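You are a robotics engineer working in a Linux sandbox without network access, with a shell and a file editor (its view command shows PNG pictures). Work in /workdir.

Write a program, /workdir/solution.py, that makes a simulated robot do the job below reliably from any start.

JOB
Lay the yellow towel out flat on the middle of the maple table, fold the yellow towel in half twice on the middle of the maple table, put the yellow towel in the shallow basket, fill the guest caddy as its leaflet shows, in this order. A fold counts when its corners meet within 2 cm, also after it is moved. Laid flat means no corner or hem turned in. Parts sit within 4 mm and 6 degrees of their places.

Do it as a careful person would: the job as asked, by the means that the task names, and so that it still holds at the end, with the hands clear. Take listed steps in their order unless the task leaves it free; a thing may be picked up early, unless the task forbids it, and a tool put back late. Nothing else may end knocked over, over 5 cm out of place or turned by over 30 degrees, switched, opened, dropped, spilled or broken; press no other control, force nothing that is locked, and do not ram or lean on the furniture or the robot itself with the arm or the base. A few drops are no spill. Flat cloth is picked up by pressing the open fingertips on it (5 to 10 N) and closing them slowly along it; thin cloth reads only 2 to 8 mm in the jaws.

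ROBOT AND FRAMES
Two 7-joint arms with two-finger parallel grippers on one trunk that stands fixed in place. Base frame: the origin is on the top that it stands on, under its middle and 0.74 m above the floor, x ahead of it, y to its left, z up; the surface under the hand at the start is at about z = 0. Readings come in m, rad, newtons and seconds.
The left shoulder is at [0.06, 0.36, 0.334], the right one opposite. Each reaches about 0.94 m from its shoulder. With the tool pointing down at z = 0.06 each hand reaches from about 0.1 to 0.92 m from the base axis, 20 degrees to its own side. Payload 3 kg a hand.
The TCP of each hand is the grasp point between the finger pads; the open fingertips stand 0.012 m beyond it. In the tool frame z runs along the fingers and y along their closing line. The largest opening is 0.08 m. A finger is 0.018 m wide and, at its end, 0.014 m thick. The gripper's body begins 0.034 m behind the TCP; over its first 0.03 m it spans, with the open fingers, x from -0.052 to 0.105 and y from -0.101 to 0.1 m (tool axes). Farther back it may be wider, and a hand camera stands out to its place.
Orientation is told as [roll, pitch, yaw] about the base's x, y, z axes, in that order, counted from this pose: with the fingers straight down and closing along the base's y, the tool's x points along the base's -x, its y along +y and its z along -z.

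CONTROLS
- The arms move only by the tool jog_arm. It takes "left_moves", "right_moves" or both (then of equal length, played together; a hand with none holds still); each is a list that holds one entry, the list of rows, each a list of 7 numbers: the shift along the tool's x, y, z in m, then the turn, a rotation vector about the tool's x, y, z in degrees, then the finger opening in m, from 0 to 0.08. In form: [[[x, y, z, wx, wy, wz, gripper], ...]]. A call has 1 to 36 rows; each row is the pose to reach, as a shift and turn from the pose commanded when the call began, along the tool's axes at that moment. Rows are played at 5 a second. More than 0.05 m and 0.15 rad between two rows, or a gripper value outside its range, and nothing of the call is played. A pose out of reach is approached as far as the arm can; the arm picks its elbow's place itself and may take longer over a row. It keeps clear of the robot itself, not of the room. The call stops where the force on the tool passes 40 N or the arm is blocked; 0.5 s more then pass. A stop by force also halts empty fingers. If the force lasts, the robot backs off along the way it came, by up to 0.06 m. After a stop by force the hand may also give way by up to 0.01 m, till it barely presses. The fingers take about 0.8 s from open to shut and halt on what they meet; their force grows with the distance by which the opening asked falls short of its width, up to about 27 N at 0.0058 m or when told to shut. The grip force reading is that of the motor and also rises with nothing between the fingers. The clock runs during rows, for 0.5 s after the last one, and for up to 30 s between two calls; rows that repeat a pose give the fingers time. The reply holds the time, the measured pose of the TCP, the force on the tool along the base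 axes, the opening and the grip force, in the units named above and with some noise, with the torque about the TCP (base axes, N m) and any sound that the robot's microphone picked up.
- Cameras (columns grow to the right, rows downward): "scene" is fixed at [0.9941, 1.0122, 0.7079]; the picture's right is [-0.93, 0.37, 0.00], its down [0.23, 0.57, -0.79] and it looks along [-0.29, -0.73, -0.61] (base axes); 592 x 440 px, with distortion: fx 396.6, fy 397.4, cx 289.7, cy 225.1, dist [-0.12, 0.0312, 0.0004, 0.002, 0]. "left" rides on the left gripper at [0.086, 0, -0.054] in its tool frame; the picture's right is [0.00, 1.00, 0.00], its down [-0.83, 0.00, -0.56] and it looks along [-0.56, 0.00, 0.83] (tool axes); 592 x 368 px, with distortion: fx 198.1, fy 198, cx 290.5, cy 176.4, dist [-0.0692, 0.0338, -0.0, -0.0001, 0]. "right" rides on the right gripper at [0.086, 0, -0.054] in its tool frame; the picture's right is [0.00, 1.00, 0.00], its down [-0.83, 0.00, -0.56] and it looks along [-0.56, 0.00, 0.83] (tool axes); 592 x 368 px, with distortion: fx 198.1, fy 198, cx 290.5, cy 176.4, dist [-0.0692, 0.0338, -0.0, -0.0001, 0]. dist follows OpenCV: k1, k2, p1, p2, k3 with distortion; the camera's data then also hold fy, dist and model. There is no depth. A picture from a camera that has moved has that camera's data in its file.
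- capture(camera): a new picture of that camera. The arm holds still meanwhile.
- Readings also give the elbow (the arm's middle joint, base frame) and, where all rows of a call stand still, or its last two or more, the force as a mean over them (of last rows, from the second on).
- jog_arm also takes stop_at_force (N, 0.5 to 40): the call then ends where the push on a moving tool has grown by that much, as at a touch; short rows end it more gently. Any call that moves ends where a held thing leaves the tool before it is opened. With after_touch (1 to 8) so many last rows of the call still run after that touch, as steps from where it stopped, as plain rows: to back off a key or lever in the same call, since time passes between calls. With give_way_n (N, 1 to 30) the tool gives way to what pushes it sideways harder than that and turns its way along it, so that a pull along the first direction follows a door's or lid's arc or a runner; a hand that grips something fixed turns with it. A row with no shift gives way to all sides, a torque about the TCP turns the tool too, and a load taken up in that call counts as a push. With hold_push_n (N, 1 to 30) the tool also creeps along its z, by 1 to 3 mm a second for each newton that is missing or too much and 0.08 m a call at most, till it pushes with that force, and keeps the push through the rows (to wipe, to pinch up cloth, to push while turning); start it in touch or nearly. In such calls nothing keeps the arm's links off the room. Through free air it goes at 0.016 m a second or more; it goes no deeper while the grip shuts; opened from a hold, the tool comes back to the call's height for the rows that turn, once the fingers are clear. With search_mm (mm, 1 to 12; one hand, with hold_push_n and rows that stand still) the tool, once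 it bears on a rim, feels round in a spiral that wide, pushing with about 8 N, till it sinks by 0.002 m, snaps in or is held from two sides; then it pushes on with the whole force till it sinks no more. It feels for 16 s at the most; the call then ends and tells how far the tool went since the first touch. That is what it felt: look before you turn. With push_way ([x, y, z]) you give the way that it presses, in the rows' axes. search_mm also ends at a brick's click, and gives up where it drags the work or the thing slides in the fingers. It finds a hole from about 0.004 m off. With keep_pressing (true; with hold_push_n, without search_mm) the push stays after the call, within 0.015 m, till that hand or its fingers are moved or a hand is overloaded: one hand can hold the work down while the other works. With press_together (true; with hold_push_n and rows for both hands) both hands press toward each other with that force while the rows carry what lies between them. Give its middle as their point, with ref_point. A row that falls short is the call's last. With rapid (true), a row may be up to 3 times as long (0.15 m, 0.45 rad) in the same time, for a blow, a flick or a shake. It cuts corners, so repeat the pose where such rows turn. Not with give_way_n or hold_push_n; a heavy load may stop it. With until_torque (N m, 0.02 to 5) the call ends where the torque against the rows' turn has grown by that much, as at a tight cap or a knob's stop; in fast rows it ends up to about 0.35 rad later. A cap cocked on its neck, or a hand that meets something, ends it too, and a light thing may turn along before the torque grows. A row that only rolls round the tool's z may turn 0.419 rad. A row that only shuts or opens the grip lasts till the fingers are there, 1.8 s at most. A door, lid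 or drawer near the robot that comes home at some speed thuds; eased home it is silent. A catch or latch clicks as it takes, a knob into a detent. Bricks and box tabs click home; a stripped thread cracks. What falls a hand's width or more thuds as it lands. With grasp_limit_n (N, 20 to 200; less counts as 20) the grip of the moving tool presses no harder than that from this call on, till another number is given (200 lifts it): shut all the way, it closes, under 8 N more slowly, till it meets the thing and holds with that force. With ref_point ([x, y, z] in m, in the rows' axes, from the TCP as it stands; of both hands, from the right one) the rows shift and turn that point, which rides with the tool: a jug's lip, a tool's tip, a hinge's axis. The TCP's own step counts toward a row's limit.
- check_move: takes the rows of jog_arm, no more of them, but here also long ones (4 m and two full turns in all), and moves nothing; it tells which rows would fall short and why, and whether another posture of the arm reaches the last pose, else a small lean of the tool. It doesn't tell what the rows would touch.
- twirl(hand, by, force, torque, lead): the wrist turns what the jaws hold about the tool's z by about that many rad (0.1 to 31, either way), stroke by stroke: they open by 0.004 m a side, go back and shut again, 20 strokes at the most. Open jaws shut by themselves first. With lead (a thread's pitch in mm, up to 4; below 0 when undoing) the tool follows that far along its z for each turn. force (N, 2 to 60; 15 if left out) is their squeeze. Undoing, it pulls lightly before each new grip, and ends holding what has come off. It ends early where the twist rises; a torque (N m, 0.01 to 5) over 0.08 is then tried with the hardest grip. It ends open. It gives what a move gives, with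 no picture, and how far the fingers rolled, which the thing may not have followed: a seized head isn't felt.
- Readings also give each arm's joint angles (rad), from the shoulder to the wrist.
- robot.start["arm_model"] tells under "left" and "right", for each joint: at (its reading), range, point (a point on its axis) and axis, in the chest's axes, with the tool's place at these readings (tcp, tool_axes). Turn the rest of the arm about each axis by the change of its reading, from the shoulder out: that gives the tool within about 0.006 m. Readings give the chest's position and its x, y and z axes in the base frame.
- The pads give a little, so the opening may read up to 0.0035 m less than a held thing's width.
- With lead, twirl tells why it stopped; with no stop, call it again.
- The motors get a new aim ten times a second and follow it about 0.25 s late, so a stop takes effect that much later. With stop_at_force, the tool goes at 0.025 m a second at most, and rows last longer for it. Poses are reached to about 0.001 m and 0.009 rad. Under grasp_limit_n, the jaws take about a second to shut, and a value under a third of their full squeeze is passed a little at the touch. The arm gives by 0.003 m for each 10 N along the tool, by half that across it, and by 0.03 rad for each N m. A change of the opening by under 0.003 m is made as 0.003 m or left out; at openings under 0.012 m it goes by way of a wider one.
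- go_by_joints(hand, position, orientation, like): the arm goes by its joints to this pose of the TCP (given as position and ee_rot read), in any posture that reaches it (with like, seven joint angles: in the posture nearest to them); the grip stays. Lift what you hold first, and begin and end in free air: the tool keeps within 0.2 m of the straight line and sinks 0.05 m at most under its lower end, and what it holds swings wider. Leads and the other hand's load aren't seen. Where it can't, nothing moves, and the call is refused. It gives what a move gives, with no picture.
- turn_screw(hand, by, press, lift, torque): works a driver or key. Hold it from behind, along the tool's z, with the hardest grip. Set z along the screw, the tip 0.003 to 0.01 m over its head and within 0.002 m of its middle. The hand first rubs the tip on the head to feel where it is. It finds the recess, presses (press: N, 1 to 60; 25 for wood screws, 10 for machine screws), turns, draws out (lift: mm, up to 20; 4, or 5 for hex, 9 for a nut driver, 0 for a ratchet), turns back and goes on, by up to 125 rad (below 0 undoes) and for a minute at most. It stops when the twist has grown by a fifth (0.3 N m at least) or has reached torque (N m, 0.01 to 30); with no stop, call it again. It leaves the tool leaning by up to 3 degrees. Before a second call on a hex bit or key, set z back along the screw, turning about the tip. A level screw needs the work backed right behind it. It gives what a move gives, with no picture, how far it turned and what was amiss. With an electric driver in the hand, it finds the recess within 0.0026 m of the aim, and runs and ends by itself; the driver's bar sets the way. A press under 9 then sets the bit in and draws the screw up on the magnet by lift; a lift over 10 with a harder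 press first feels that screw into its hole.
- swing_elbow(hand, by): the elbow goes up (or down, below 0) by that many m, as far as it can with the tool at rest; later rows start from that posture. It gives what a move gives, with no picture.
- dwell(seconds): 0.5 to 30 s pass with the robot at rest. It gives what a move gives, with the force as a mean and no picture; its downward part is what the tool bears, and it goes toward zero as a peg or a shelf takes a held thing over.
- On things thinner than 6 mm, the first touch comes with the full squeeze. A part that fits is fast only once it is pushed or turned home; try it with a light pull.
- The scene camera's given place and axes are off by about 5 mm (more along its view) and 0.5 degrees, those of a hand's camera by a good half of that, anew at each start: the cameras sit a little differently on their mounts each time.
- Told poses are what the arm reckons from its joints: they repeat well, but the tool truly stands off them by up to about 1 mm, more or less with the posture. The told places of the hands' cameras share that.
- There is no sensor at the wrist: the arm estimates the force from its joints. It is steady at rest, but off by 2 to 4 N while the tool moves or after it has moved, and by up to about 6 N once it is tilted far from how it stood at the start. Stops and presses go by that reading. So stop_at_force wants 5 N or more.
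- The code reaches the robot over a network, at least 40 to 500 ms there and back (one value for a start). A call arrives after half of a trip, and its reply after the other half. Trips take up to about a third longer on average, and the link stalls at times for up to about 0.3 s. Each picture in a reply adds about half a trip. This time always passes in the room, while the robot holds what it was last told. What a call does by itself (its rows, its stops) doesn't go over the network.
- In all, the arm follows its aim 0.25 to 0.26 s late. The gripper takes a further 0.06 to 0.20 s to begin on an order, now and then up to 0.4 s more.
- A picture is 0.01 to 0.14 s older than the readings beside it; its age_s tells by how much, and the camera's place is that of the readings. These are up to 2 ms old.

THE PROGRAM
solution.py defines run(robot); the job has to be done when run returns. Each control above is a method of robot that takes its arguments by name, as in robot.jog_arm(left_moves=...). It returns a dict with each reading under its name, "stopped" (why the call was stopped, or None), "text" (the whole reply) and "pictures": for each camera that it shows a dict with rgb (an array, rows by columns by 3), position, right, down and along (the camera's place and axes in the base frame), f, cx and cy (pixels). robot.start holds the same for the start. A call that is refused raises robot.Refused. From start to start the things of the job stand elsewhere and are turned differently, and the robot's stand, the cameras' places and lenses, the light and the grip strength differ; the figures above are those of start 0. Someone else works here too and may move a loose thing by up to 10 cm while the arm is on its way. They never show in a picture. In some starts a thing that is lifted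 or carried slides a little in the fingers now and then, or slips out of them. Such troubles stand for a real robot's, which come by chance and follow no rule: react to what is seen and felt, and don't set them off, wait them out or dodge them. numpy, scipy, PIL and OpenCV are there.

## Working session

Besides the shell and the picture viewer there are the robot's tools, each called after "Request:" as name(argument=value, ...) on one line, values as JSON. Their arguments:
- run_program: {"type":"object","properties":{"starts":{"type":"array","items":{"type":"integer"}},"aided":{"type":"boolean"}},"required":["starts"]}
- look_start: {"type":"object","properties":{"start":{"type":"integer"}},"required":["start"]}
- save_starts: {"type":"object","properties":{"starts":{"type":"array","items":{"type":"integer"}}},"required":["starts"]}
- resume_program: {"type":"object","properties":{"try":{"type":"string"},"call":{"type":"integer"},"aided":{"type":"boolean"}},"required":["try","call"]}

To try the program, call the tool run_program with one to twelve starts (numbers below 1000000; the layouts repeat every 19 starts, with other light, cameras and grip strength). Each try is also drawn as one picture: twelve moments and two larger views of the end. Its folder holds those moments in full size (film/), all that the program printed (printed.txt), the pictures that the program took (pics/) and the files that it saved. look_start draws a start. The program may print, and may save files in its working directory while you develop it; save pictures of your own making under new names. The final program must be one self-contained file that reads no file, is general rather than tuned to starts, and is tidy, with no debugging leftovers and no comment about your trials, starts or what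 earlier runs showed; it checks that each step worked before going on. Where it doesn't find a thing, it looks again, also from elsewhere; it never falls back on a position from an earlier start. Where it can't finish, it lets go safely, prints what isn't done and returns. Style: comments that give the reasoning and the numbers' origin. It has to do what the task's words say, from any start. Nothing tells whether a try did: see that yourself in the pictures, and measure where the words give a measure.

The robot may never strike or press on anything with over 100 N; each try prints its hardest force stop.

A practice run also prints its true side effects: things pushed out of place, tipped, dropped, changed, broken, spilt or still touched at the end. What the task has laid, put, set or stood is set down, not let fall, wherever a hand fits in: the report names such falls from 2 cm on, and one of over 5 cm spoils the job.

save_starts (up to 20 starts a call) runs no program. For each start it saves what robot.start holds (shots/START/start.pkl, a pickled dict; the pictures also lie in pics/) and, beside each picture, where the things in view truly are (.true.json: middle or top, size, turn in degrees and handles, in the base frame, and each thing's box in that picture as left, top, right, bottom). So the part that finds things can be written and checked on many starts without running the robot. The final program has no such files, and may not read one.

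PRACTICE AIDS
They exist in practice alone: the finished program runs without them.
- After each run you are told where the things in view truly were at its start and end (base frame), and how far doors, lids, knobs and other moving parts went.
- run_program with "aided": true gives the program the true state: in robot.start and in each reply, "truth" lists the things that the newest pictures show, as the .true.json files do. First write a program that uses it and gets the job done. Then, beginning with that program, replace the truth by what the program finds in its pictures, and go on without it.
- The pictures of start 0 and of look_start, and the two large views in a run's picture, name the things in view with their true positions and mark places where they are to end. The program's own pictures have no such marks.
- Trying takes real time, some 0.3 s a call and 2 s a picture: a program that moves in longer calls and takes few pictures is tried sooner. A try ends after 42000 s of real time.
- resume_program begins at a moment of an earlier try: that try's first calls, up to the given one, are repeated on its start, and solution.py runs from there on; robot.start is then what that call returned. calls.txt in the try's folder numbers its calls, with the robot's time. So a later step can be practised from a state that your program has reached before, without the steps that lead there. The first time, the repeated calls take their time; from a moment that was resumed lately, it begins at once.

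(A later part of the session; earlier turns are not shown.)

```bash
cd /workdir; cat src/2_vision.py
```

```text
# ------------------------------------------------------------------------------ pictures

CLEAR_ROWS = 226  # below this row a hand's camera sees its own fingers


class Picture:
    """A hand camera's picture, with its pose corrected by the measured mounting error."""

    def __init__(self, data, mount):
        self.data, self.rgb = data, data["rgb"]
        told = np.column_stack([data["right"], data["down"], data["along"]])
        self.eye = np.array(data["position"]) + told @ mount[:3]
        self.axes = told @ Rotation.from_rotvec(mount[3:]).as_matrix()
        self.matrix = np.array([[data["f"], 0, data["cx"]], [0, data["fy"], data["cy"]], [0, 0, 1]])
        self.smooth = self.tint = None

    def project(self, points):
        local = (points - self.eye) @ self.axes
        x, y = (local[..., i] / np.maximum(local[..., 2], 1e-3) for i in (0, 1))
        k1, k2, p1, p2, k3 = self.data["dist"]
        r2 = np.minimum(x * x + y * y, 6.0)
        k = 1 + r2 * (k1 + r2 * (k2 + r2 * k3))
        bent = np.stack([x * k + 2 * p1 * x * y + p2 * (r2 + 2 * x * x),
                         y * k + 2 * p2 * x * y + p1 * (r2 + 2 * y * y)], axis=-1)
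        return bent * self.matrix.diagonal()[:2] + self.matrix[:2, 2]

    def rays(self, pixels):
        flat = cv2.undistortPointsIter(np.reshape(pixels, (-1, 1, 2)).astype(float), self.matrix,
                                       np.array(self.data["dist"], float), None, None, (3, 30, 1e-6))
        return at(flat[:, 0], 1) @ self.axes.T

    def on_plane(self, pixels, z):
        rays = self.rays(pixels)
        return self.eye[:2] + rays[:, :2] * (z - self.eye[2]) / np.minimum(rays[:, 2:], -0.1)

    def clear(self, pixels):
        return ((pixels > 2) & (pixels < [self.rgb.shape[1] - 3, CLEAR_ROWS])).all(axis=-1)

    def read(self, image, points):
        """The image's values at a 2D array of points, and which of them are in view."""
        pixels = self.project(points).astype(np.float32)
        values = cv2.remap(image, pixels[..., 0], pixels[..., 1], cv2.INTER_LINEAR,
                           borderMode=cv2.BORDER_REPLICATE)
        return values, self.clear(pixels)

    def colours(self):
        if self.smooth is None:
            self.smooth = cv2.GaussianBlur(self.rgb.astype(np.float32), (0, 0), 0.7)
        return self.smooth

    def tints(self):
        """log(R/G), log(B/G) and log G, less those of the maple table.  This takes out
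        the exposure and the colour cast, and most of the shadows."""
        if self.tint is None:
            red, green, blue = cv2.split(np.log(self.colours() + 8))
            tint = cv2.merge([red - green, blue - green, green])
            some = tint[:CLEAR_ROWS:3, ::3].reshape(-1, 3)
            wood = some[(np.abs(some[:, :2] - [0.37, -0.42]) < 0.22).all(axis=1)]
            self.tint = tint - np.float32(np.median(wood, 0) if len(wood) > 200 else [0.33, -0.41, 4.5])
        return self.tint


# Colours as ranges of the first two tints.
HUES = {"green": ((-3.0, -0.5), (-1.5, 0.15)), "orange": ((0.22, 0.9), (-1.5, -0.05)),
        "pink": ((0.05, 0.5), (0.28, 0.65)), "purple": ((-0.1, 0.6), (0.7, 3.0)),
        "blue": ((-3.0, -0.48), (0.38, 3.0)), "white": ((-0.42, -0.13), (0.1, 0.5))}


def hue(picture, name):
    (a0, a1), (b0, b1) = HUES[name]
    return np.float32(cv2.inRange(picture.tints(), (a0, b0, -9), (a1, b1, 9)) > 0)


class Sheet:
    """A map of the table round a point; rows run along x and columns along y."""

    def __init__(self, middle, half, cell):
        self.cell = cell
        self.xy = middle[:2] + self.offsets(*half)

    def offsets(self, half_x, half_y):
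        x, y = (np.arange(-round(h / self.cell), round(h / self.cell) + 1) for h in (half_x, half_y))
        return np.stack(np.meshgrid(x, y, indexing="ij"), axis=-1) * self.cell

    def draw(self, picture, image, z):
        values, seen = picture.read(image, at(self.xy, z))
        return values * seen.reshape(seen.shape + (1,) * (values.ndim - 2))

    def peak(self, scores):
        cell = np.unravel_index(np.argmax(scores), scores.shape)
        return float(scores[cell]), self.xy[cell]

    def find_box(self, half, angles, score):
        """The best pose of a rectangular thing.  score gets the map's offsets in the
        thing's frame, to build its stencils from, and returns a map of merits."""
        offsets = self.offsets(*[np.hypot(*half) + 0.025] * 2)

        def best(trials):
            return max(((*self.peak(score(offsets @ spin(a))), a) for a in trials), key=lambda t: t[0])
        merit, middle, angle = best(best(angles)[2] + np.arange(-4, 5))
        return merit, Box(middle, float(angle), np.array(half))


def mean_under(values, stencil):
    """For every cell, the mean of a map under a stencil that is centred there."""
    weights = np.float32(stencil) / max(np.count_nonzero(stencil), 1)
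    return cv2.filter2D(np.float32(values), -1, weights, borderType=cv2.BORDER_CONSTANT)


def band(distance, low, high):
    return (distance > low) & (distance <= high)


def find_front_edge(picture):
    """x of the table's front edge: the line along y across which the brightness jumps at
    most places."""
    sheet = Sheet(np.array([0.75, picture.eye[1]]), (0.15, 0.35), 0.002)
    light, seen = picture.read(picture.tints(), at(sheet.xy, 0))
    jump = np.abs(ndimage.gaussian_filter1d(light, 1.2, axis=0, order=1)).sum(axis=-1) * seen
    return float(sheet.xy[np.argmax(np.percentile(jump, 35, axis=1)), 0, 0])


BASKET_HALF, BASKET_FLOOR, BASKET_RIM = (0.153, 0.118), 0.008, 0.046


def find_basket(picture):
    """Wicker is the only thing here with a strong fine pattern in the colours of wood.  Its
    braided rim, 13 mm wide, looks like the table, but the walls within it are dark."""
    tints = picture.tints()
    light = np.ascontiguousarray(tints[..., 2])
    wood = (np.abs(tints[..., 0]) < 0.2) & (tints[..., 1] < 0.15)
    rough = np.minimum(np.abs(light - cv2.medianBlur(light, 5)) / 0.05, 1) * wood
    dark = np.clip(cv2.GaussianBlur(light, (0, 0), 5) - light, -0.2, 0.2) / 0.2 * wood
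    sheet = Sheet(picture.eye + [0.03, 0, 0], (0.33, 0.35), 0.003)
    rough, dark = (sheet.draw(picture, np.float32(image), BASKET_RIM - 0.004) for image in (rough, dark))

    def score(local):
        gap = beyond_box(local, BASKET_HALF) + 0.013
        return (mean_under(rough, band(gap, -0.025, 0)) - mean_under(rough, band(gap, 0.01, 0.03))
                + mean_under(dark, band(gap, -0.01, 0)) - mean_under(dark, band(gap, 0, 0.01)))
    merit, basket = sheet.find_box(BASKET_HALF, range(-45, 135, 6), score)
    note('basket merit %.2f' % merit, basket.middle, basket.angle)  #DBG
    return basket if merit > 1.05 else None  # a basket in full view has 1.3 or more


def find_tray(picture):
    """The grey tray with what stands on it: a rectangle that is not the colour of wood."""
    tints, half = picture.tints(), (0.11, 0.075)
    sheet = Sheet(picture.eye, (0.25, 0.35), 0.004)
    grey = sheet.draw(picture, np.float32((tints[..., 1] > 0.15) & (tints[..., 2] < 0.1)), 0.012)
    grey -= sheet.draw(picture, np.float32(tints[..., 1] > 0.8), 0.012)

    def score(local):
        gap = beyond_box(local, half)
        return mean_under(grey, gap < 0) - mean_under(np.abs(grey), band(gap, 0.004, 0.024))
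    merit, tray = sheet.find_box(half, range(0, 180, 6), score)
    note('tray merit %.2f' % merit)  #DBG
    return tray if merit > 0.25 else None


def find_tub(picture):
    """Points of the blue tub that stands beyond the basket."""
    sheet = Sheet(picture.eye + [0, 0.25, 0], (0.4, 0.3), 0.008)
    blue = ndimage.binary_opening(sheet.draw(picture, hue(picture, "blue"), 0.03) > 0.5, iterations=2)
    return sheet.xy[blue & ~ndimage.binary_erosion(blue)]


# ------------------------------------------------------------------------------ round things

RED, GREEN, BLUE = range(3)
# A level circle, this high over a thing's foot.  Each of its edges has a radius and is
# brighter outside (+1) or inside (-1) in the channel that shows it best.
Rim = namedtuple("Rim", "height channel edges")
# hold is the TCP's height over the foot: enough for the fingertips to stay above the seat.
Part = namedtuple("Part", "name hue radius height hold seat rim")
CAP = Rim(0.078, BLUE, ((0.01, -1),))
# In the order of the leaflet, each with the seat that it shows, in the caddy's frame.
PARTS = (
    Part("shampoo", "green", 0.015, 0.078, 0.052, (-0.076, 0.033, 0.005), CAP),
    Part("body wash", "orange", 0.015, 0.078, 0.052, (-0.030, 0.033, 0.005), CAP),
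    Part("lotion", "pink", 0.015, 0.078, 0.052, (0.016, 0.033, 0.005), CAP),
    Part("candle", "purple", 0.021, 0.043, 0.037, (0.069, 0.032, 0.005),
         Rim(0.0428, GREEN, ((0.0184, -1),))),
    Part("dish", "blue", 0.028, 0.022, 0.026, (-0.048, -0.026, 0.005),
         Rim(0.0207, BLUE, ((0.0247, 1), (0.028, -1)))),
    Part("soap", "white", 0.0205, 0.022, 0.0235, (-0.048, -0.026, 0.019),
         Rim(0.0205, RED, ((0.0201, -1),))),
    Part("cup", "white", 0.025, 0.070, 0.052, (0.036, -0.028, 0.005),
         Rim(0.0707, BLUE, ((0.0218, 1),))))
CANDLE, DISH, SOAP = PARTS[3:6]
RECESSED = tuple(part for part in PARTS if part is not SOAP)  # the soap's seat is the dish
CADDY_HALF, CADDY_TOP, TRAY_FLOOR = (0.1, 0.062), 0.015, 0.004
PLAY = 0.0008  # a recess is this much wider in radius than its part
SPOKES = 48


def rim_pixels(picture, middle, radius, sign, reach, channel):
    """Where a level circle's edge crosses each of its spokes, searched within reach."""
    steps = np.arange(-reach, reach, 0.0001)
    points = at(middle[:2] + circle(SPOKES)[:, None] * (radius + steps)[:, None], middle[2])
    colours, seen = picture.read(picture.colours(), points)
    slope = sign * ndimage.gaussian_filter1d(colours[..., channel], 4, axis=1, order=1)
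    crests = (slope == ndimage.maximum_filter1d(slope, 7, axis=1)) & seen
    crests[:, :2] = crests[:, -2:] = False
    merit = slope * crests * (1 - 0.5 * (steps / reach) ** 2)
    good = merit.max(axis=1) > 0.12  # grey levels in 0.1 mm; grain stays below this
    return picture.project(points[np.arange(SPOKES), merit.argmax(axis=1)][good])


def robust_fit(misses, start, scale):
    return optimize.least_squares(misses, start, loss="cauchy", f_scale=scale, x_scale=0.001).x


def fit_rim(pictures, foot, rim):
    """The foot under a rim, refined, and the share of spokes that agree with it.  From one
    picture the height stays as given, from several it is measured."""
    middle, free = foot + UP * rim.height, 3 if len(pictures) > 1 else 2
    for reach in (0.004, 0.0025, 0.0015):
        found = [(p, radius, rim_pixels(p, middle, radius, sign, reach, rim.channel))
                 for p in pictures for radius, sign in rim.edges]
        found = [f for f in found if len(f[2]) > 8]
        if len({id(f[0]) for f in found}) < free - 1:
            return foot, 0.0

        def misses(guess):
            x, y, z = *guess, *middle[free:]
            return np.concatenate([np.linalg.norm(p.on_plane(pixels, z) - [x, y], axis=1) - radius
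                                   for p, radius, pixels in found])
        middle[:free] = robust_fit(misses, middle[:free], reach / 5)
    agree = np.count_nonzero(np.abs(misses(middle[:free])) < 0.0006)
    return middle - UP * rim.height, agree / (SPOKES * len(pictures) * len(rim.edges))


def fit_caddy(pictures, caddy, parts, mount=None):
    """The caddy's pose from the rims of these parts' recesses, the share of spokes that
    agree, and the camera's mounting error, which is solved for if a start for it is given."""
    state = np.r_[caddy.middle, np.radians(caddy.angle), () if mount is None else mount]

    def unpack(state):
        views = pictures if mount is None else [Picture(p.data, state[3:]) for p in pictures]
        return Box(state[:2], np.degrees(state[2]), caddy.half), views
    for reach in (0.008, 0.004, 0.002):
        box, views = unpack(state)
        found = [np.vstack([np.column_stack([pixels, np.tile([*part.seat[:2], part.radius + PLAY], (len(pixels), 1))])
                            for part in parts for pixels in
                            [rim_pixels(view, at(box.place(part.seat[:2]), CADDY_TOP), part.radius + PLAY, 1, reach, RED)]])
                 for view in views]
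        if min(map(len, found)) < 12:
            return caddy, 0.0, mount

        def misses(state):
            box, views = unpack(state)
            return np.concatenate([
                np.linalg.norm(v.on_plane(f[:, :2], CADDY_TOP) - box.place(f[:, 2:4]), axis=1) - f[:, 4]
                for v, f in zip(views, found)] + [0.05 * state[3:]])
        state = robust_fit(misses, state, reach / 6)
    share = np.count_nonzero(np.abs(misses(state)) < 0.0007) / SPOKES / len(parts) / len(pictures)
    return unpack(state)[0], share, state[3:]


def find_caddy(picture, empty, angles=range(-180, 180, 6)):
    """The caddy by its bamboo, which is lighter and yellower than the table, and by the dark
    rims and coloured floors of the recesses that are still empty."""
    sheet = Sheet(picture.eye + [0.1, 0, 0], (0.22, 0.3), 0.003)
    tints = sheet.draw(picture, picture.tints(), CADDY_TOP)
    bamboo = np.clip(-tints[..., 1] * 5, -1, 1) * (np.abs(tints[..., 1]) < 0.4)
    light = np.clip(tints[..., 2] - cv2.GaussianBlur(tints[..., 2], (0, 0), 4), -0.2, 0.2) / 0.2
    floors = {part: sheet.draw(picture, hue(picture, part.hue), 0.009) for part in empty if part.rim is CAP}

    def score(local):
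        gap = beyond_box(local, CADDY_HALF)
        rims = {p: np.linalg.norm(local - p.seat[:2], axis=-1) - p.radius - PLAY for p in RECESSED}
        merit = (mean_under(bamboo, (gap < 0) & (np.min(list(rims.values()), axis=0) > 0))
                 - mean_under(bamboo, band(gap, 0, 0.02))) / 2
        if empty:
            rim = np.min([rims[p] for p in empty], axis=0)
            merit += mean_under(light, band(rim, 0, 0.005)) - mean_under(light, band(rim, -0.005, 0))
        return merit + sum(mean_under(floor, rims[p] < -0.003) for p, floor in floors.items()) / 3
    merit, caddy = sheet.find_box(CADDY_HALF, angles, score)
    note('caddy merit %.2f' % merit)  #DBG
    return caddy if merit > 0.3 else None


def find_part(pictures, part, around, span, foot=TRAY_FLOOR):
    """Where a part's foot stands, or None.  All pictures must show a circle of its size at
    its height, and its colour on the body below."""
    sheet, rim = Sheet(around, (span, span), 0.002), part.rim
    offsets = sheet.offsets(0.044, 0.044)
    radii = np.linalg.norm(offsets, axis=-1)
    rounds, tinted = [], []
    for picture in pictures:
        light = sheet.draw(picture, np.log(picture.colours()[..., rim.channel] + 20), foot + rim.height)
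        slopes = [ndimage.gaussian_filter1d(light, 0.7, axis=axis, order=1) for axis in (0, 1)]
        strength = np.hypot(*slopes) + 0.03
        ring = sum(sign * (np.abs(radii - r) < 0.0015) / r for r, sign in rim.edges)[..., None] * offsets
        rounds.append(sum(mean_under(slopes[i] / strength, ring[..., i]) for i in (0, 1)))
        body = sheet.draw(picture, hue(picture, part.hue), foot + 0.68 * part.height)
        tinted.append(mean_under(body, radii < part.radius + 0.002))
    enough = 0.08 if part is CANDLE else 0.25  # from above, a candle shows little of its glass
    colour = np.minimum(np.mean(tinted, 0) / enough, 1)
    merit, xy = sheet.peak((np.mean(rounds, 0) + np.min(rounds, 0)) / 2 * colour * (colour > 0.5))
    place, share = fit_rim(pictures, at(xy, foot), rim)
    note(part.name, 'merit %.2f share %.2f foot %.4f' % (merit, share, place[2]))  #DBG
    return place if merit > 0.15 and share > 0.45 and abs(place[2] - foot) < 0.008 else None


# ------------------------------------------------------------------------------ cloth

TOWEL_HALF = np.array([0.208, 0.136])
LAYER = 0.0065  # what each layer of the towel adds to the height
STEP = 0.002  # between the points of an outline


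def yellowness(picture):
    """About 0 on wood, 0.65 on the towel and 0.35 in its deepest shadows."""
    tints = picture.tints()
    return -(tints[..., 0] + tints[..., 1]) * (tints[..., 0] > -0.45)


def towel_mask(picture):
    yellow = yellowness(picture)
    patches, count = ndimage.label(yellow > 0.31)
    sizes = np.bincount(patches[yellow > 0.48], minlength=count + 1)
    return ndimage.binary_fill_holes(patches == sizes.argmax()) if sizes.max() > 150 else None


def find_outline(picture, z=0.005):
    """The towel's outline on a level plane, as points in counter-clockwise order."""
    mask = towel_mask(picture)
    if mask is None:
        return None
    fine = cv2.resize(cv2.GaussianBlur(np.float32(mask), (0, 0), 0.7), None, fx=3, fy=3) > 0.5
    contour = max(cv2.findContours(np.uint8(fine), cv2.RETR_EXTERNAL, cv2.CHAIN_APPROX_NONE)[0], key=len)
    points = ndimage.gaussian_filter1d(picture.on_plane((contour[:, 0] - 1) / 3, z), 2, axis=0, mode="wrap")
    points = np.vstack([points, points[0]])[::1 if cv2.contourArea(np.float32(points), True) > 0 else -1]
    run = np.r_[0, np.cumsum(np.linalg.norm(np.diff(points, axis=0), axis=1))]
    return np.column_stack([np.interp(np.arange(0, run[-1], STEP), run, c) for c in points.T])


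def share_open(outline):
    """How much of the towel's area the outline encloses."""
    return cv2.contourArea(np.float32(outline)) / (4 * TOWEL_HALF.prod())


def depth_in(outline, points):
    contour = np.float32(outline * 1000)
    return np.array([cv2.pointPolygonTest(contour, tuple(p * 1000), True) for p in points]) / 1000


# sides: the directions in which the outline leaves the point, forwards and backwards.
# flaw is 0 for a right angle between straight sides and below 1 for a likely true corner.
Tip = namedtuple("Tip", "xy sides flaw")


def find_tips(outline):
    def opening(steps):
        back, ahead = (np.roll(outline, s, axis=0) - outline for s in (steps, -steps))
        return (bearing(back.T) - bearing(ahead.T)) % 360
    angles, tips = (opening(6) + opening(12)) / 2, []
    for i in np.flatnonzero((angles == ndimage.minimum_filter1d(angles, 15, mode="wrap")) & (angles < 140)):
        legs = [outline[(i + s * np.arange(3, 21)) % len(outline)] for s in (1, -1)]
        sides = [unit(leg[-4:].mean(axis=0) - leg[:4].mean(axis=0)) for leg in legs]
        bend = max(np.abs((leg - leg.mean(axis=0)) @ [-s[1], s[0]]).max() for leg, s in zip(legs, sides))
        tips.append(Tip(outline[i], sides, abs(np.degrees(np.arccos(sides[0] @ sides[1])) - 88) / 30 + bend / 0.005))
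    return tips


def trace_hem(picture, tip, side):
    """Follows the hem that leaves a corner, along the outline and on over other cloth, where
    it throws a thin shadow.  Returns its points and how clear it is, from 0 to 1."""
    along, across = tip.sides[side], way(bearing(tip.sides[side]) + (-90 if side else 90))
    s, t = np.arange(0, 0.44, 0.004), np.arange(-0.15, 0.15, 0.001)
    points = tip.xy + s[:, None, None] * along + t[:, None] * across
    cloth = picture.read(np.float32(towel_mask(picture)), at(points, LAYER))[0]
    light = ndimage.gaussian_filter1d(picture.read(picture.tints(), at(points, LAYER))[0][..., 2], 1, axis=0)

    def beside(values, steps):
        return np.roll(values, -steps, axis=-1)
    shadow = (np.minimum(beside(light, 4), beside(light, -5)) - light) * beside(cloth, 4)
    signs = np.maximum(beside(cloth, 3) - beside(cloth, -3), np.clip(shadow / 0.06, 0, 1))
    total, moves = [-np.abs(t) * 1000], []
    for row in signs[1:]:
        options = np.array([beside(total[-1], k) - 0.1 * k * k for k in range(-2, 3)])
        moves.append(options.argmax(axis=0) - 2)
        total.append(options.max(axis=0) + row - 0.4)
    end, lane = np.unravel_index(np.argmax(total), signs.shape)
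    lanes = [lane]
    for move in moves[:end][::-1]:
        lanes.insert(0, (lanes[0] + move[lanes[0]]) % len(t))
    return points[np.arange(end + 1), lanes], signs[np.arange(end + 1), lanes].mean()


def fit_cloth(outline):
    """The rectangle that fits an outline, with its long side first, and the largest distance
    of the outline from it or of its corners from the outline."""
    middle, size, angle = cv2.minAreaRect(np.float32(outline))
    if size[0] < size[1]:
        size, angle = size[::-1], angle + 90

    start = np.r_[middle, np.radians(angle), np.divide(size, 2)]

    def unpack(state):
        return Box(state[:2], nearest(np.degrees(state[2]), 90, 180), state[3:])
    box = unpack(robust_fit(lambda state: np.r_[unpack(state).gap(outline), 0.1 * (state - start)], start, 0.003))
    return box, max(np.abs(box.gap(outline)).max(), -depth_in(outline, box.corners()).min())
```

```bash
cd /workdir; cat src/4_room.py src/6_caddy.py src/7_job.py; cat dev/dbg.py
```

```text
# ------------------------------------------------------------------------------ making room

# A wall that the fingers straddle to slide a thing: its middle and the hand's yaw in the
# thing's frame, the TCP's height and the wall's thickness.
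Handle = namedtuple("Handle", "xy yaw z thickness")
BASKET_HANDLES = [Handle(np.array([x, y]), 0, 0.038, 0.013)
                  for x in (0, -0.05, 0.05) for y in (-0.1115, 0.1115)]
CADDY_HANDLE = Handle(np.array([-0.0045, -0.027]), 90, 0.02, 0.029)  # between dish and cup
STRADDLE = 0.046


def between(start, goal, bulge=(0, 0, 0)):
    """A smooth way from one pose of a thing to another; halfway it is off by bulge."""
    t = np.linspace(0, 1, 17)[:, None]
    ends = [np.r_[box.middle, box.angle] for box in (start, goal)]
    states = ends[0] + t * (ends[1] - ends[0]) + 4 * t * (1 - t) * np.array(bulge)
    return [Box(state[:2], state[2], start.half) for state in states]


def stands_at(box, goal):
    return np.linalg.norm(box.middle - goal.middle) < 0.02 and abs(nearest(box.angle - goal.angle, 0)) < 7


class Room:
    """Where things stand.  The gap between basket and caddy is narrower than the towel is
    long, so the basket is slid back for a while, and the caddy aside if need be."""

    def __init__(self, robot):
        self.robot = robot
        self.homes = {}  # where things stood before the robot first moved them
        robot.travel({RIGHT: parked(RIGHT)})
        heap = search(robot, LEFT, find_outline, "towel", (0.48, 0.2), 0.45)
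        self.y_mid = (heap[:, 1].min() + heap[:, 1].max()) / 2 - 0.01  # it was dropped in the middle
        self.basket = self.see_basket((0.51, self.y_mid + 0.26))
        self.edge = find_front_edge(robot.look(LEFT)) + 0.004  # the bevel makes it read short
        robot.travel({LEFT: overhead((0.43, self.y_mid + 0.42), 0.42, 0, 24)})
        base = robot.arm[LEFT].shoulder[:2] + 0.09 * circle(24)
        self.fixed = np.vstack([find_tub(robot.look(LEFT)), base])
        self.tray = search(robot, RIGHT, find_tray, "tray", (0.48, self.y_mid - 0.32), 0.42)
        self.caddy = self.see_caddy()
        note('room', self.y_mid, self.edge, self.basket[:2], self.tray[:2], self.caddy[:2], self.fixed[:-24].min(0), self.fixed[:-24].max(0))  #DBG

    def see_basket(self, xy):
        return search(self.robot, LEFT, find_basket, "basket", (max(xy[0] - 0.03, 0.36), xy[1]), 0.45, 22 if xy[0] < 0.4 else 15)

    def see_caddy(self):
        return search(self.robot, RIGHT, lambda picture: find_caddy(picture, RECESSED), "caddy",
                      (0.5, self.y_mid - 0.32), 0.42)

    def parking_places(self):
        """The basket's poses across the table, turned either way, as far back as there is room."""
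        boxes = [Box(np.array([x, self.y_mid + dy]), 90.0, self.basket.half)
                 for x in np.arange(0.221, 0.4, 0.005) for dy in np.arange(0.34, 0.19, -0.02)]
        box = next((box for box in boxes if box.gap(self.fixed).min() > 0.012), None)
        if box is None:
            raise Trouble("there is no place for the basket to wait")
        return [box._replace(angle=nearest(90, self.basket.angle + turn, 180)) for turn in (-45, 45)]

    def plan(self, goals, cloth):
        """The way and the handle that keep basket and fingers clearest of fixed things and,
        counting less, of the cloth.  Close to its base the arm would fold up."""
        shoulder, options = self.robot.arm[LEFT].shoulder[:2], []
        bulges = product(np.arange(-0.09, 0.1, 0.03), np.arange(-0.06, 0.07, 0.03), range(-40, 41, 20))
        for goal, bulge in product(goals, bulges):
            path = between(self.basket, goal, bulge)
            hard, soft = (np.minimum([box.gap(points).min() for box in path], 0.015) for points in (self.fixed, cloth))
            merit = 3 * hard.min() + hard.mean() + soft.mean() - np.abs(bulge) @ [0.01, 0.01, 2e-5]
            options.append((merit, path))
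        choices = []
        for (merit, path), handle in product(sorted(options, key=lambda o: -o[0])[:120], BASKET_HANDLES):
            spots = np.array([box.place(handle.xy) for box in path])
            outer = [box.place(handle.xy * [1, 1.25]) for box in (path[0], path[-1])]
            finger = min(np.linalg.norm(np.vstack([self.fixed, cloth]) - spot, axis=1).min() for spot in outer)
            folded = max(0.34 - np.linalg.norm(spots - shoulder, axis=1).min(), 0)
            choices.append((merit + min(finger, 0.03) - folded - 0.05 * abs(handle.xy[0]), path, handle))
        return max(choices, key=lambda c: c[0])[1:]

    def slide(self, name, path, handle):
        """The left hand slides a thing along the table, so that it cannot fall.  Returns the
        pose of the path to which it got."""
        robot, half = self.robot, path[len(path) // 2]
        yaw = nearest(half.angle + handle.yaw, robot.mid_yaw(LEFT, half.place(handle.xy)), 180) - half.angle
        poses = [Pose(at(box.place(handle.xy), handle.z), pointing(box.angle + yaw)) for box in path]
        robot.travel({RIGHT: parked(RIGHT)})
        robot.travel({LEFT: Pose(at(poses[0].point, 0.16), poses[0].axes, STRADDLE)})
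        try:
            robot.go(LEFT, Pose(poses[0].point + UP * 0.03), step=0.03)
            if robot.go(LEFT, poses[0], step=0.005, stop_at_force=10):
                raise Trouble(f"a finger landed on the {name}")
            robot.go(LEFT, Pose(None, None, 0.0), rest=3)
            note('slide grip', robot.width(LEFT), robot.force(LEFT))  #DBG
            if abs(robot.width(LEFT) - handle.thickness) > 0.007:
                raise Trouble(f"the fingers missed the wall of the {name}")
            self.homes.setdefault(name, path[0])
            robot.go(LEFT, *poses[1:], step=0.025)
        except Trouble as trouble:
            tell(trouble)
        robot.go(LEFT, Pose(None, None, STRADDLE), rest=2)
        robot.go(LEFT, Pose(at(robot.point(LEFT), 0.16)))
        return min(path, key=lambda box: np.linalg.norm(box.place(handle.xy) - robot.point(LEFT)[:2]))

    def find_basket_again(self):
        """Both ends of the basket look alike, so its angle is carried on from look to look."""
        seen = self.see_basket(self.basket.middle)
        self.basket = seen._replace(angle=nearest(seen.angle, self.basket.angle, 180))
        return self.basket

    def shift_basket(self, goals, cloth):
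        """Looks and slides until the basket stands at one of these poses."""
        for _ in range(5):
            self.find_basket_again()
            note('basket now', self.basket[:2], goals[0][:2], self.robot.now['time'])  #DBG
            if any(stands_at(self.basket, goal) for goal in goals):
                return
            self.basket = self.slide("basket", *self.plan(goals, cloth))
        raise Trouble("the basket cannot be slid to its place")

    def shift_caddy(self, choose_goal):
        """Likewise for the caddy, whose goal may depend on where it is found."""
        for _ in range(5):
            self.robot.travel({LEFT: parked(LEFT)})
            self.caddy = self.see_caddy()
            goal = choose_goal(self.caddy)
            note('caddy now', self.caddy[:2], goal[:2])  #DBG
            if stands_at(self.caddy, goal):
                return
            goal = goal._replace(angle=nearest(goal.angle, self.caddy.angle))
            self.slide("caddy", between(self.caddy, goal)[::4], CADDY_HANDLE)
        raise Trouble("the caddy cannot be slid to its place")

    def clear(self):
        """Makes room for the towel.  The right hand works no farther left than y = 0.16,
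        so the caddy has to end well short of that."""
        def out_of_the_way(caddy):
            reach = caddy.corners()[:, 1].max()
            return caddy._replace(middle=caddy.middle - [0, reach - 0.05]) if reach > 0.085 else caddy
        heap = search(self.robot, LEFT, find_outline, "towel", (0.52, self.y_mid), 0.4)
        self.shift_basket(self.parking_places(), heap[::5])
        if not stands_at(self.caddy, out_of_the_way(self.caddy)):
            self.shift_caddy(out_of_the_way)

    def return_basket(self, cloth):
        if "basket" in self.homes:
            self.shift_basket([self.homes["basket"]], cloth)

    def return_caddy(self):
        if "caddy" in self.homes:
            self.shift_caddy(lambda _: self.homes["caddy"])

    def clearance(self, points):
        """How far these points stay from the table, the basket, the caddy, the tray and the
        bottles in its back row."""
        back = self.tray.middle - 0.039 * way(nearest(self.tray.angle + 90, 0, 180))
        things = ((self.basket, BASKET_RIM), (self.caddy, CADDY_TOP), (self.tray, 0.026),
                  (Box(back, self.tray.angle, np.array([0.095, 0.017])), 0.084))
        return min(np.maximum(box.gap(points[:, :2]), points[:, 2] - top).min() for box, top in things)

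# ------------------------------------------------------------------------------ the caddy

CARRY = 0.1  # a carried part's foot passes over the bottles, whose caps reach to 0.084


def aside(point, axes):
    """The TCP's place, level with a point, from which the camera looks most steeply down on
    what stands below that point without losing it over the picture's top edge."""
    return point - (0.06 + 0.15 * axes[2, 0]) * at(unit(axes[:2, 0]), 0)


class Filling:
    """Brings the parts from the tray into the caddy, one hand doing all."""

    def __init__(self, robot, y_mid):
        self.robot, self.y_mid, self.hand = robot, y_mid, RIGHT
        self.caddy, self.tray, self.places, self.seated = None, None, {}, []

    def empty(self):
        return [part for part in RECESSED if part not in self.seated]

    def view(self, point, axes, grip=None):
        self.robot.travel({self.hand: Pose(point, axes, grip)})
        return self.robot.look(self.hand)

    def orbit(self, xy, height, yaws):
        """Pictures of a place from several sides.  Yaws are counted towards the other arm,
        the way in which the wrist turns farthest."""
        side, pictures = 1 if self.hand == RIGHT else -1, []
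        for yaw in sorted(yaws, reverse=self.robot.axes(self.hand)[1, 1] < 0):
            pictures.append(self.view(*self.robot.reach(self.hand, at(xy, height), side * yaw, WIDE)))
        return pictures

    def survey(self, finder, name):
        return search(self.robot, self.hand, finder, name, (0.48, self.y_mid - 0.32), 0.42, 10)

    def prepare(self):
        """Finds the caddy, gives the job to the nearer hand, and measures how that hand's
        camera sits on its mount: the recesses must come out alike from all sides."""
        self.caddy = self.survey(lambda picture: find_caddy(picture, self.empty()), "caddy")
        self.hand = LEFT if self.caddy.middle[1] > 0 else RIGHT
        self.robot.travel({other(self.hand): parked(other(self.hand))})
        middle = self.caddy.middle
        pictures = self.orbit(middle - [0.09, 0], 0.21, [0]) + self.orbit(middle, 0.15, [0, 90, 180])
        caddy = find_caddy(pictures[-1], self.empty()) or self.caddy
        self.caddy, share, mount = fit_caddy(pictures, caddy, self.empty(), np.zeros(6))
        note('calibrated', self.hand, self.caddy.middle, self.caddy.angle, share, mount * 1000)  #DBG
        if share < 0.6:
            raise Trouble("the caddy's recesses are not where its outline puts them")
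        self.robot.mount[self.hand] = mount

    def take_stock(self, wanted):
        """Finds the parts that are still to be brought: on the tray, and if the wanted one
        is not there, on the table and the caddy, where it may have slipped or been moved."""
        self.tray, self.places = self.survey(find_tray, "tray"), {}
        for middle, span, feet in ((self.tray.middle, 0.13, [TRAY_FLOOR]),
                                   (self.caddy.middle, 0.13, [0.003, CADDY_TOP]),
                                   (self.tray.middle + [0.04, 0.13], 0.15, [0.0]),
                                   (self.tray.middle + [0.04, -0.13], 0.15, [0.0])):
            pictures = self.orbit(middle, 0.19, [0, 180])
            for part, foot in product(PARTS, feet):
                if part not in self.seated and part not in self.places:
                    place = find_part(pictures, part, middle, span, foot)
                    if place is not None:
                        self.places[part] = place
            if wanted in self.places:
                return
        raise Trouble(f"the {wanted.name} does not stand anywhere in sight")

    def seat(self, part):
        return at(self.caddy.place(part.seat[:2]), part.seat[2])

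    def room(self, part, foot, axes):
        """How far the hand stays from other things when it holds a part at this place."""
        point, arm = foot + UP * part.hold, self.robot.arm[self.hand]
        if not all(0.245 < arm.stretch(p, axes) < 0.695 for p in (point, aside(point + UP * CARRY, axes))):
            return -1.0
        points = point + hand_underside(2 * part.radius + 0.014) @ axes.T
        standing = {**self.places, **{p: self.seat(p) for p in self.seated if p is not DISH}}
        gaps = [np.maximum(np.linalg.norm(points[:, :2] - place[:2], axis=1) - p.radius,
                           points[:, 2] - place[2] - p.height).min()
                for p, place in standing.items() if p is not part]
        # The leaflet stands behind the tray and leans back by 3 in 4.
        leaflet = self.tray.corners()[:, 0].min() - 0.015
        return min(gaps + [0.8 * (points[:, 0] + 0.75 * points[:, 2] - leaflet).min(), 0.008])

    def choose_grip(self, part):
        """Tool axes for taking and for seating a part.  It is round, so the two yaws are
        free; the tilt must be the same.  Room counts first, then little turning."""
        spots, options = (self.places[part], self.seat(part)), []
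        now = bearing(self.robot.axes(self.hand)[:, 1]) - 90
        for tilt in (0, -12, 12):
            rooms = [{yaw: self.room(part, spot, pointing(yaw, tilt))
                      for yaw in self.robot.yaws(self.hand, spot)} for spot in spots]
            for (take, a), (put, b) in product(rooms[0].items(), rooms[1].items()):
                effort = 20 * abs(tilt) + abs(put - take) + abs(nearest(now, take) - take)
                options.append((min(a, b) + 0.2 * (a + b) - 1e-5 * effort, take, put, tilt, a, b))
        _, take, put, tilt, *rooms = max(options)
        note(part.name, 'grip', take, put, tilt, np.array(rooms) * 1000)  #DBG
        if min(rooms) < -0.002:
            raise Trouble(f"there is no room for the hand round the {part.name}")
        return pointing(take, tilt), pointing(put, tilt)

    def lower(self, point, axes):
        """Across at the present height, then straight down, the last bit slowly."""
        robot, hand = self.robot, self.hand
        robot.go(hand, Pose(at(point, robot.point(hand)[2]), axes), Pose(point + UP * 0.01),
                 Pose(point + UP * 0.003), Pose(point), step=0.025)

    def rise(self, height=CARRY + 0.025):
        point = self.robot.point(self.hand)
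        if point[2] < height:
            self.robot.go(self.hand, Pose(at(point, height)), step=0.03)

    def holds(self, part):
        return (self.robot.grip[self.hand] == 0
                and -0.005 < self.robot.width(self.hand) - 2 * part.radius < 0.003)

    def measure(self, part, place, axes):
        """A part's place from two sides of the spot over it, ending right above it."""
        above = at(place, CARRY + 0.025)
        pictures = [self.view(aside(above + UP * 0.02, axes), axes, 2 * part.radius + 0.014),
                    self.view(above, axes)]
        found, share = fit_rim(pictures, place, part.rim)
        note('  measured', share, (found - place) * 1000)  #DBG
        if share < 0.4:
            raise Trouble(f"the {part.name} does not stand where it should")
        return found

    def take(self, part, axes):
        """Grips a part and returns where its foot is in the tool frame."""
        robot, hand = self.robot, self.hand
        place = self.places[part] = self.measure(part, self.places[part], axes)
        self.lower(place + UP * part.hold, axes)
        robot.go(hand, Pose(None, None, 0.0), rest=3, grasp_limit_n=20)
        if not self.holds(part):
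            raise Trouble(f"the fingers did not close on the {part.name}")
        foot = (place - robot.point(hand)) @ robot.axes(hand) * [1, 0, 1]  # the jaws centre it in y
        self.rise(CARRY + part.hold)
        return foot

    def sight_seat(self, part, axes):
        """With the part in the hand, measures where its seat is now."""
        for _ in range(3):
            seat = self.seat(part)
            picture = self.view(aside(at(seat, CARRY + part.hold), axes), axes)
            _, share, _ = fit_caddy([picture], self.caddy, self.empty())
            rim = DISH.rim if part is SOAP else Rim(0.01, RED, ((part.radius + PLAY, 1),))
            found, own_share = fit_rim([picture], at(seat, DISH.seat[2]), rim)
            note('  seat', share, own_share, (found - seat)[:2] * 1000)  #DBG
            if share > 0.3 and own_share > 0.4:
                self.caddy = self.caddy._replace(middle=self.caddy.middle + (found - seat)[:2])
                return self.seat(part)
            self.find_caddy_again()
        raise Trouble(f"the seat of the {part.name} cannot be made out")

    def find_caddy_again(self):
        angles = self.caddy.angle + np.arange(-42, 43, 6)
        self.caddy = self.survey(lambda picture: find_caddy(picture, self.empty(), angles), "caddy")

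    def set_down(self, point, axes, stir=0.0):
        """Feels down to 3 mm below a point and returns how far above it the tool ended.
        Aim and grip are together about as uncertain as the play in a recess, so the tool may
        stir in a small circle while the foot passes the rim, 10 mm over the floor."""
        self.lower(point + UP * 0.013, axes)
        spiral = [point + at(stir * way(60 * row), 0.012 - 0.0004 * row) for row in range(18 if stir else 0)]
        self.robot.go(self.hand, *(Pose(p, axes) for p in spiral + [point + UP * 0.004, point - UP * 0.003]),
                      step=0.0025, stop_at_force=10)
        note('  down', (self.robot.point(self.hand) - point) * 1000, self.robot.force(self.hand))  #DBG
        return self.robot.point(self.hand)[2] - point[2]

    def let_go(self, part):
        self.robot.go(self.hand, Pose(None, None, 2 * part.radius + 0.014), rest=2)
        self.rise()

    def bring(self, part):
        if part not in self.places:
            self.take_stock(part)
        take, put = self.choose_grip(part)
        foot = self.take(part, take)
        try:
            seat = self.sight_seat(part, put)
            short = self.set_down(seat - put @ foot, put, 0.0 if part is SOAP else 0.002)
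            if short > 0.0025 or not self.holds(part):
                raise Trouble(f"the {part.name} did not go down into its seat")
        except Trouble:
            # It caught on the rim or slid in the fingers.  On its old spot it stands level
            # again, ready for a fresh grip.
            if self.holds(part):
                self.rise(CARRY + part.hold)
                self.robot.travel({self.hand: Pose(at(self.places[part], CARRY + part.hold), take)})
                self.set_down(self.places[part] - take @ foot, take)
            raise
        self.let_go(part)
        del self.places[part]
        off = self.measure(part, seat, put) - seat
        truth(self.robot, part, 'seated')  #DBG
        if np.linalg.norm(off[:2]) > 0.005 or abs(off[2]) > 0.003:  # stirring shifts the caddy by 2 mm
            raise Trouble(f"the {part.name} does not sit in its place")
        self.seated.append(part)

    def run(self):
        persist(self.prepare, self.rise)
        for part in PARTS:
            def recover(part=part):
                truth(self.robot, part, 'trouble')  #DBG
                self.let_go(part)
                self.places = {}
            persist(lambda part=part: self.bring(part), recover, 6)

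# ------------------------------------------------------------------------------ the job

STEPS = "lay the towel out flat", "fold it twice", "put it in the basket", "fill the guest caddy"


def give_up(robot, room, towel):
    """Leaves the room as tidy as it can; one part that fails does not hold up the next."""
    steps = [towel.set_down] if towel and towel.done < 3 else []
    if room:
        steps += [lambda: retreat(robot), room.return_caddy, lambda: room.return_basket(room.fixed)]
    for step in steps:
        try:
            step()
        except MISHAPS as trouble:
            tell(trouble)


def run(link):
    robot = Robot(link)
    room = towel = None
    try:
        room = persist(lambda: Room(robot), lambda: retreat(robot))
        persist(room.clear, lambda: retreat(robot))
        towel = Towel(robot, room)
        persist(towel.run, towel.set_down, 4)
        persist(room.return_caddy, lambda: retreat(robot))
        Filling(robot, room.y_mid).run()
        print("Done: the towel lies folded in the basket and the caddy is filled.")
    except MISHAPS as trouble:
        print(f"Giving up, as {trouble}.  Not done: {'; '.join(STEPS[towel.done if towel else 0:])}.")
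        give_up(robot, room, towel)
    report(robot, 'END')  #DBG
    try:
        retreat(robot)
    except Trouble as trouble:
        tell(trouble)


# ---- debugging helpers (development builds only)
import time as _time
_T0=_time.time()
np.set_printoptions(precision=3, suppress=True, linewidth=200)
def _f(a):
    if isinstance(a,float): return '%.4g'%a
    if isinstance(a,np.ndarray): return str(a.round(1 if np.abs(a).max()>2 else 3).tolist()).replace(' ','')
    return str(a)
_LOG=[]
def note(*a):
    with open('log.txt','a') as f: f.write(' '.join(map(_f,a))+'\n')
def say(*a):
    note(*a); print(*map(_f,a),flush=True)
_N={'shampoo':'mini shampoo','body wash':'mini body wash','lotion':'mini lotion','candle':'votive candle','dish':'round guest dish','soap':'round guest soap','cup':'guest cup'}
def things(robot,cam='scene'):
    if 'truth' not in robot.link.start: return {}
    t=robot.link.capture(camera=cam)['truth']; t=t['things'] if isinstance(t,dict) else t
    return {x['name']:x for x in t}
def truth(robot,part,tag):
    for h in HANDS:
        if robot.point(h)[2]<0.2:
            t=things(robot,h).get(_N[part.name])
            if t: note('  T',tag,'t=%.0f'%robot.now['time'],(np.array(t['centre'])-robot.point(h))*1000,t['centre'],t['foot_top_z'],t['tilt'])
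def true_y(link):
    t=link.start['truth']; t=t['things'] if isinstance(t,dict) else t
    return [x for x in t if x['name']=='middle of the maple table'][0]['top'][1]
def report(robot,tag,outline=None):
    t=None
    if 'truth' in robot.link.start: t=things(robot,'scene').get('yellow towel') or things(robot,LEFT).get('yellow towel')
    extra=''
    if outline is not None:
        b,fl=fit_cloth(outline); extra='a%.2f %.0fx%.0f@%.0f,%.0f,%.0f f%.0f'%(share_open(outline),*(b.half*2000),*(b.middle*1000),b.angle,fl*1000)
    note(tag,'t=%.0f/%.0f'%(robot.now['time'],_time.time()-_T0),extra,*( [str((np.array(t['own_corners'])*1000).round().astype(int).tolist()).replace(' ',''),t['lies_open'],_gap(t)] if t else []))
def _gap(t):
    C=np.array(t['own_corners'])*1000; c=C[:,:2]; d=np.linalg.norm(c[:,None]-c,axis=-1)
    if d.max()<90:
        return 'GAP4 %.0f'%d.max()
    pairs=min(((0,1),(2,3)),((0,3),(1,2)),key=lambda p:max(d[p[0]],d[p[1]]))
    if max(d[p] for p in pairs)<70:
        return 'GAP2 '+' '.join(str((C[max(p,key=lambda i:C[i,2])]-C[min(p,key=lambda i:C[i,2])])[:2].round().astype(int).tolist()).replace(' ','') for p in pairs)
    return ''
Robot.force=lambda self,hand: np.array(self.now[hand+"_contact_force"])
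class _TimeUp(Exception): pass
_call=Robot.call
def _capped(self,control,**k):
    if self.now['time']>_CAP and 'truth' in self.link.start: raise _TimeUp
    return _call(self,control,**k)
Robot.call=_capped; _CAP=520; _run=run
def run(link):
    try: _run(link)
    except _TimeUp: say('TIME UP')

def stack(towel,tag,lead):
    robot=towel.robot
    if 'truth' not in robot.link.start: return note('S',tag,robot.width(LEFT)*1e3)
    t=things(robot,'scene').get('yellow towel') or things(robot,LEFT).get('yellow towel')
    if not t: return
    C=np.array(t['own_corners'])*1000
    if tag=='start' and getattr(towel,'order',None) is None:
        o=np.argsort(C[:,2]); t_,h=o[3],o[2]
        if (t_-h)%2==0: h=o[1]
        towel.order=[(h+2)%4,(t_+2)%4,h,t_]
    C=C[towel.order]; m=C[1:3,:2].mean(0); v=-way(lead); u=way(lead+90); u=u*np.sign(u@way(towel.ends)); I=lambda a:' '.join('%3d'%round(x) for x in a)
    p=robot.point(LEFT)*1000; towel.gap=np.linalg.norm(C[:,None,:2]-C[:,:2],axis=-1).max()
    note('S %s out %s | along %s | z %s | gap %.0f | in %s tcp %.1f w %.1f open %.2f t=%.0f'%(tag,I((C[:,:2]-m)@v),I((C[:,:2]-m)@u),I(C[:,2]),towel.gap,I([(m-p[:2])@u,(m-p[:2])@v]),p[2],robot.width(LEFT)*1e3,t['lies_open'],robot.now['time']))
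```

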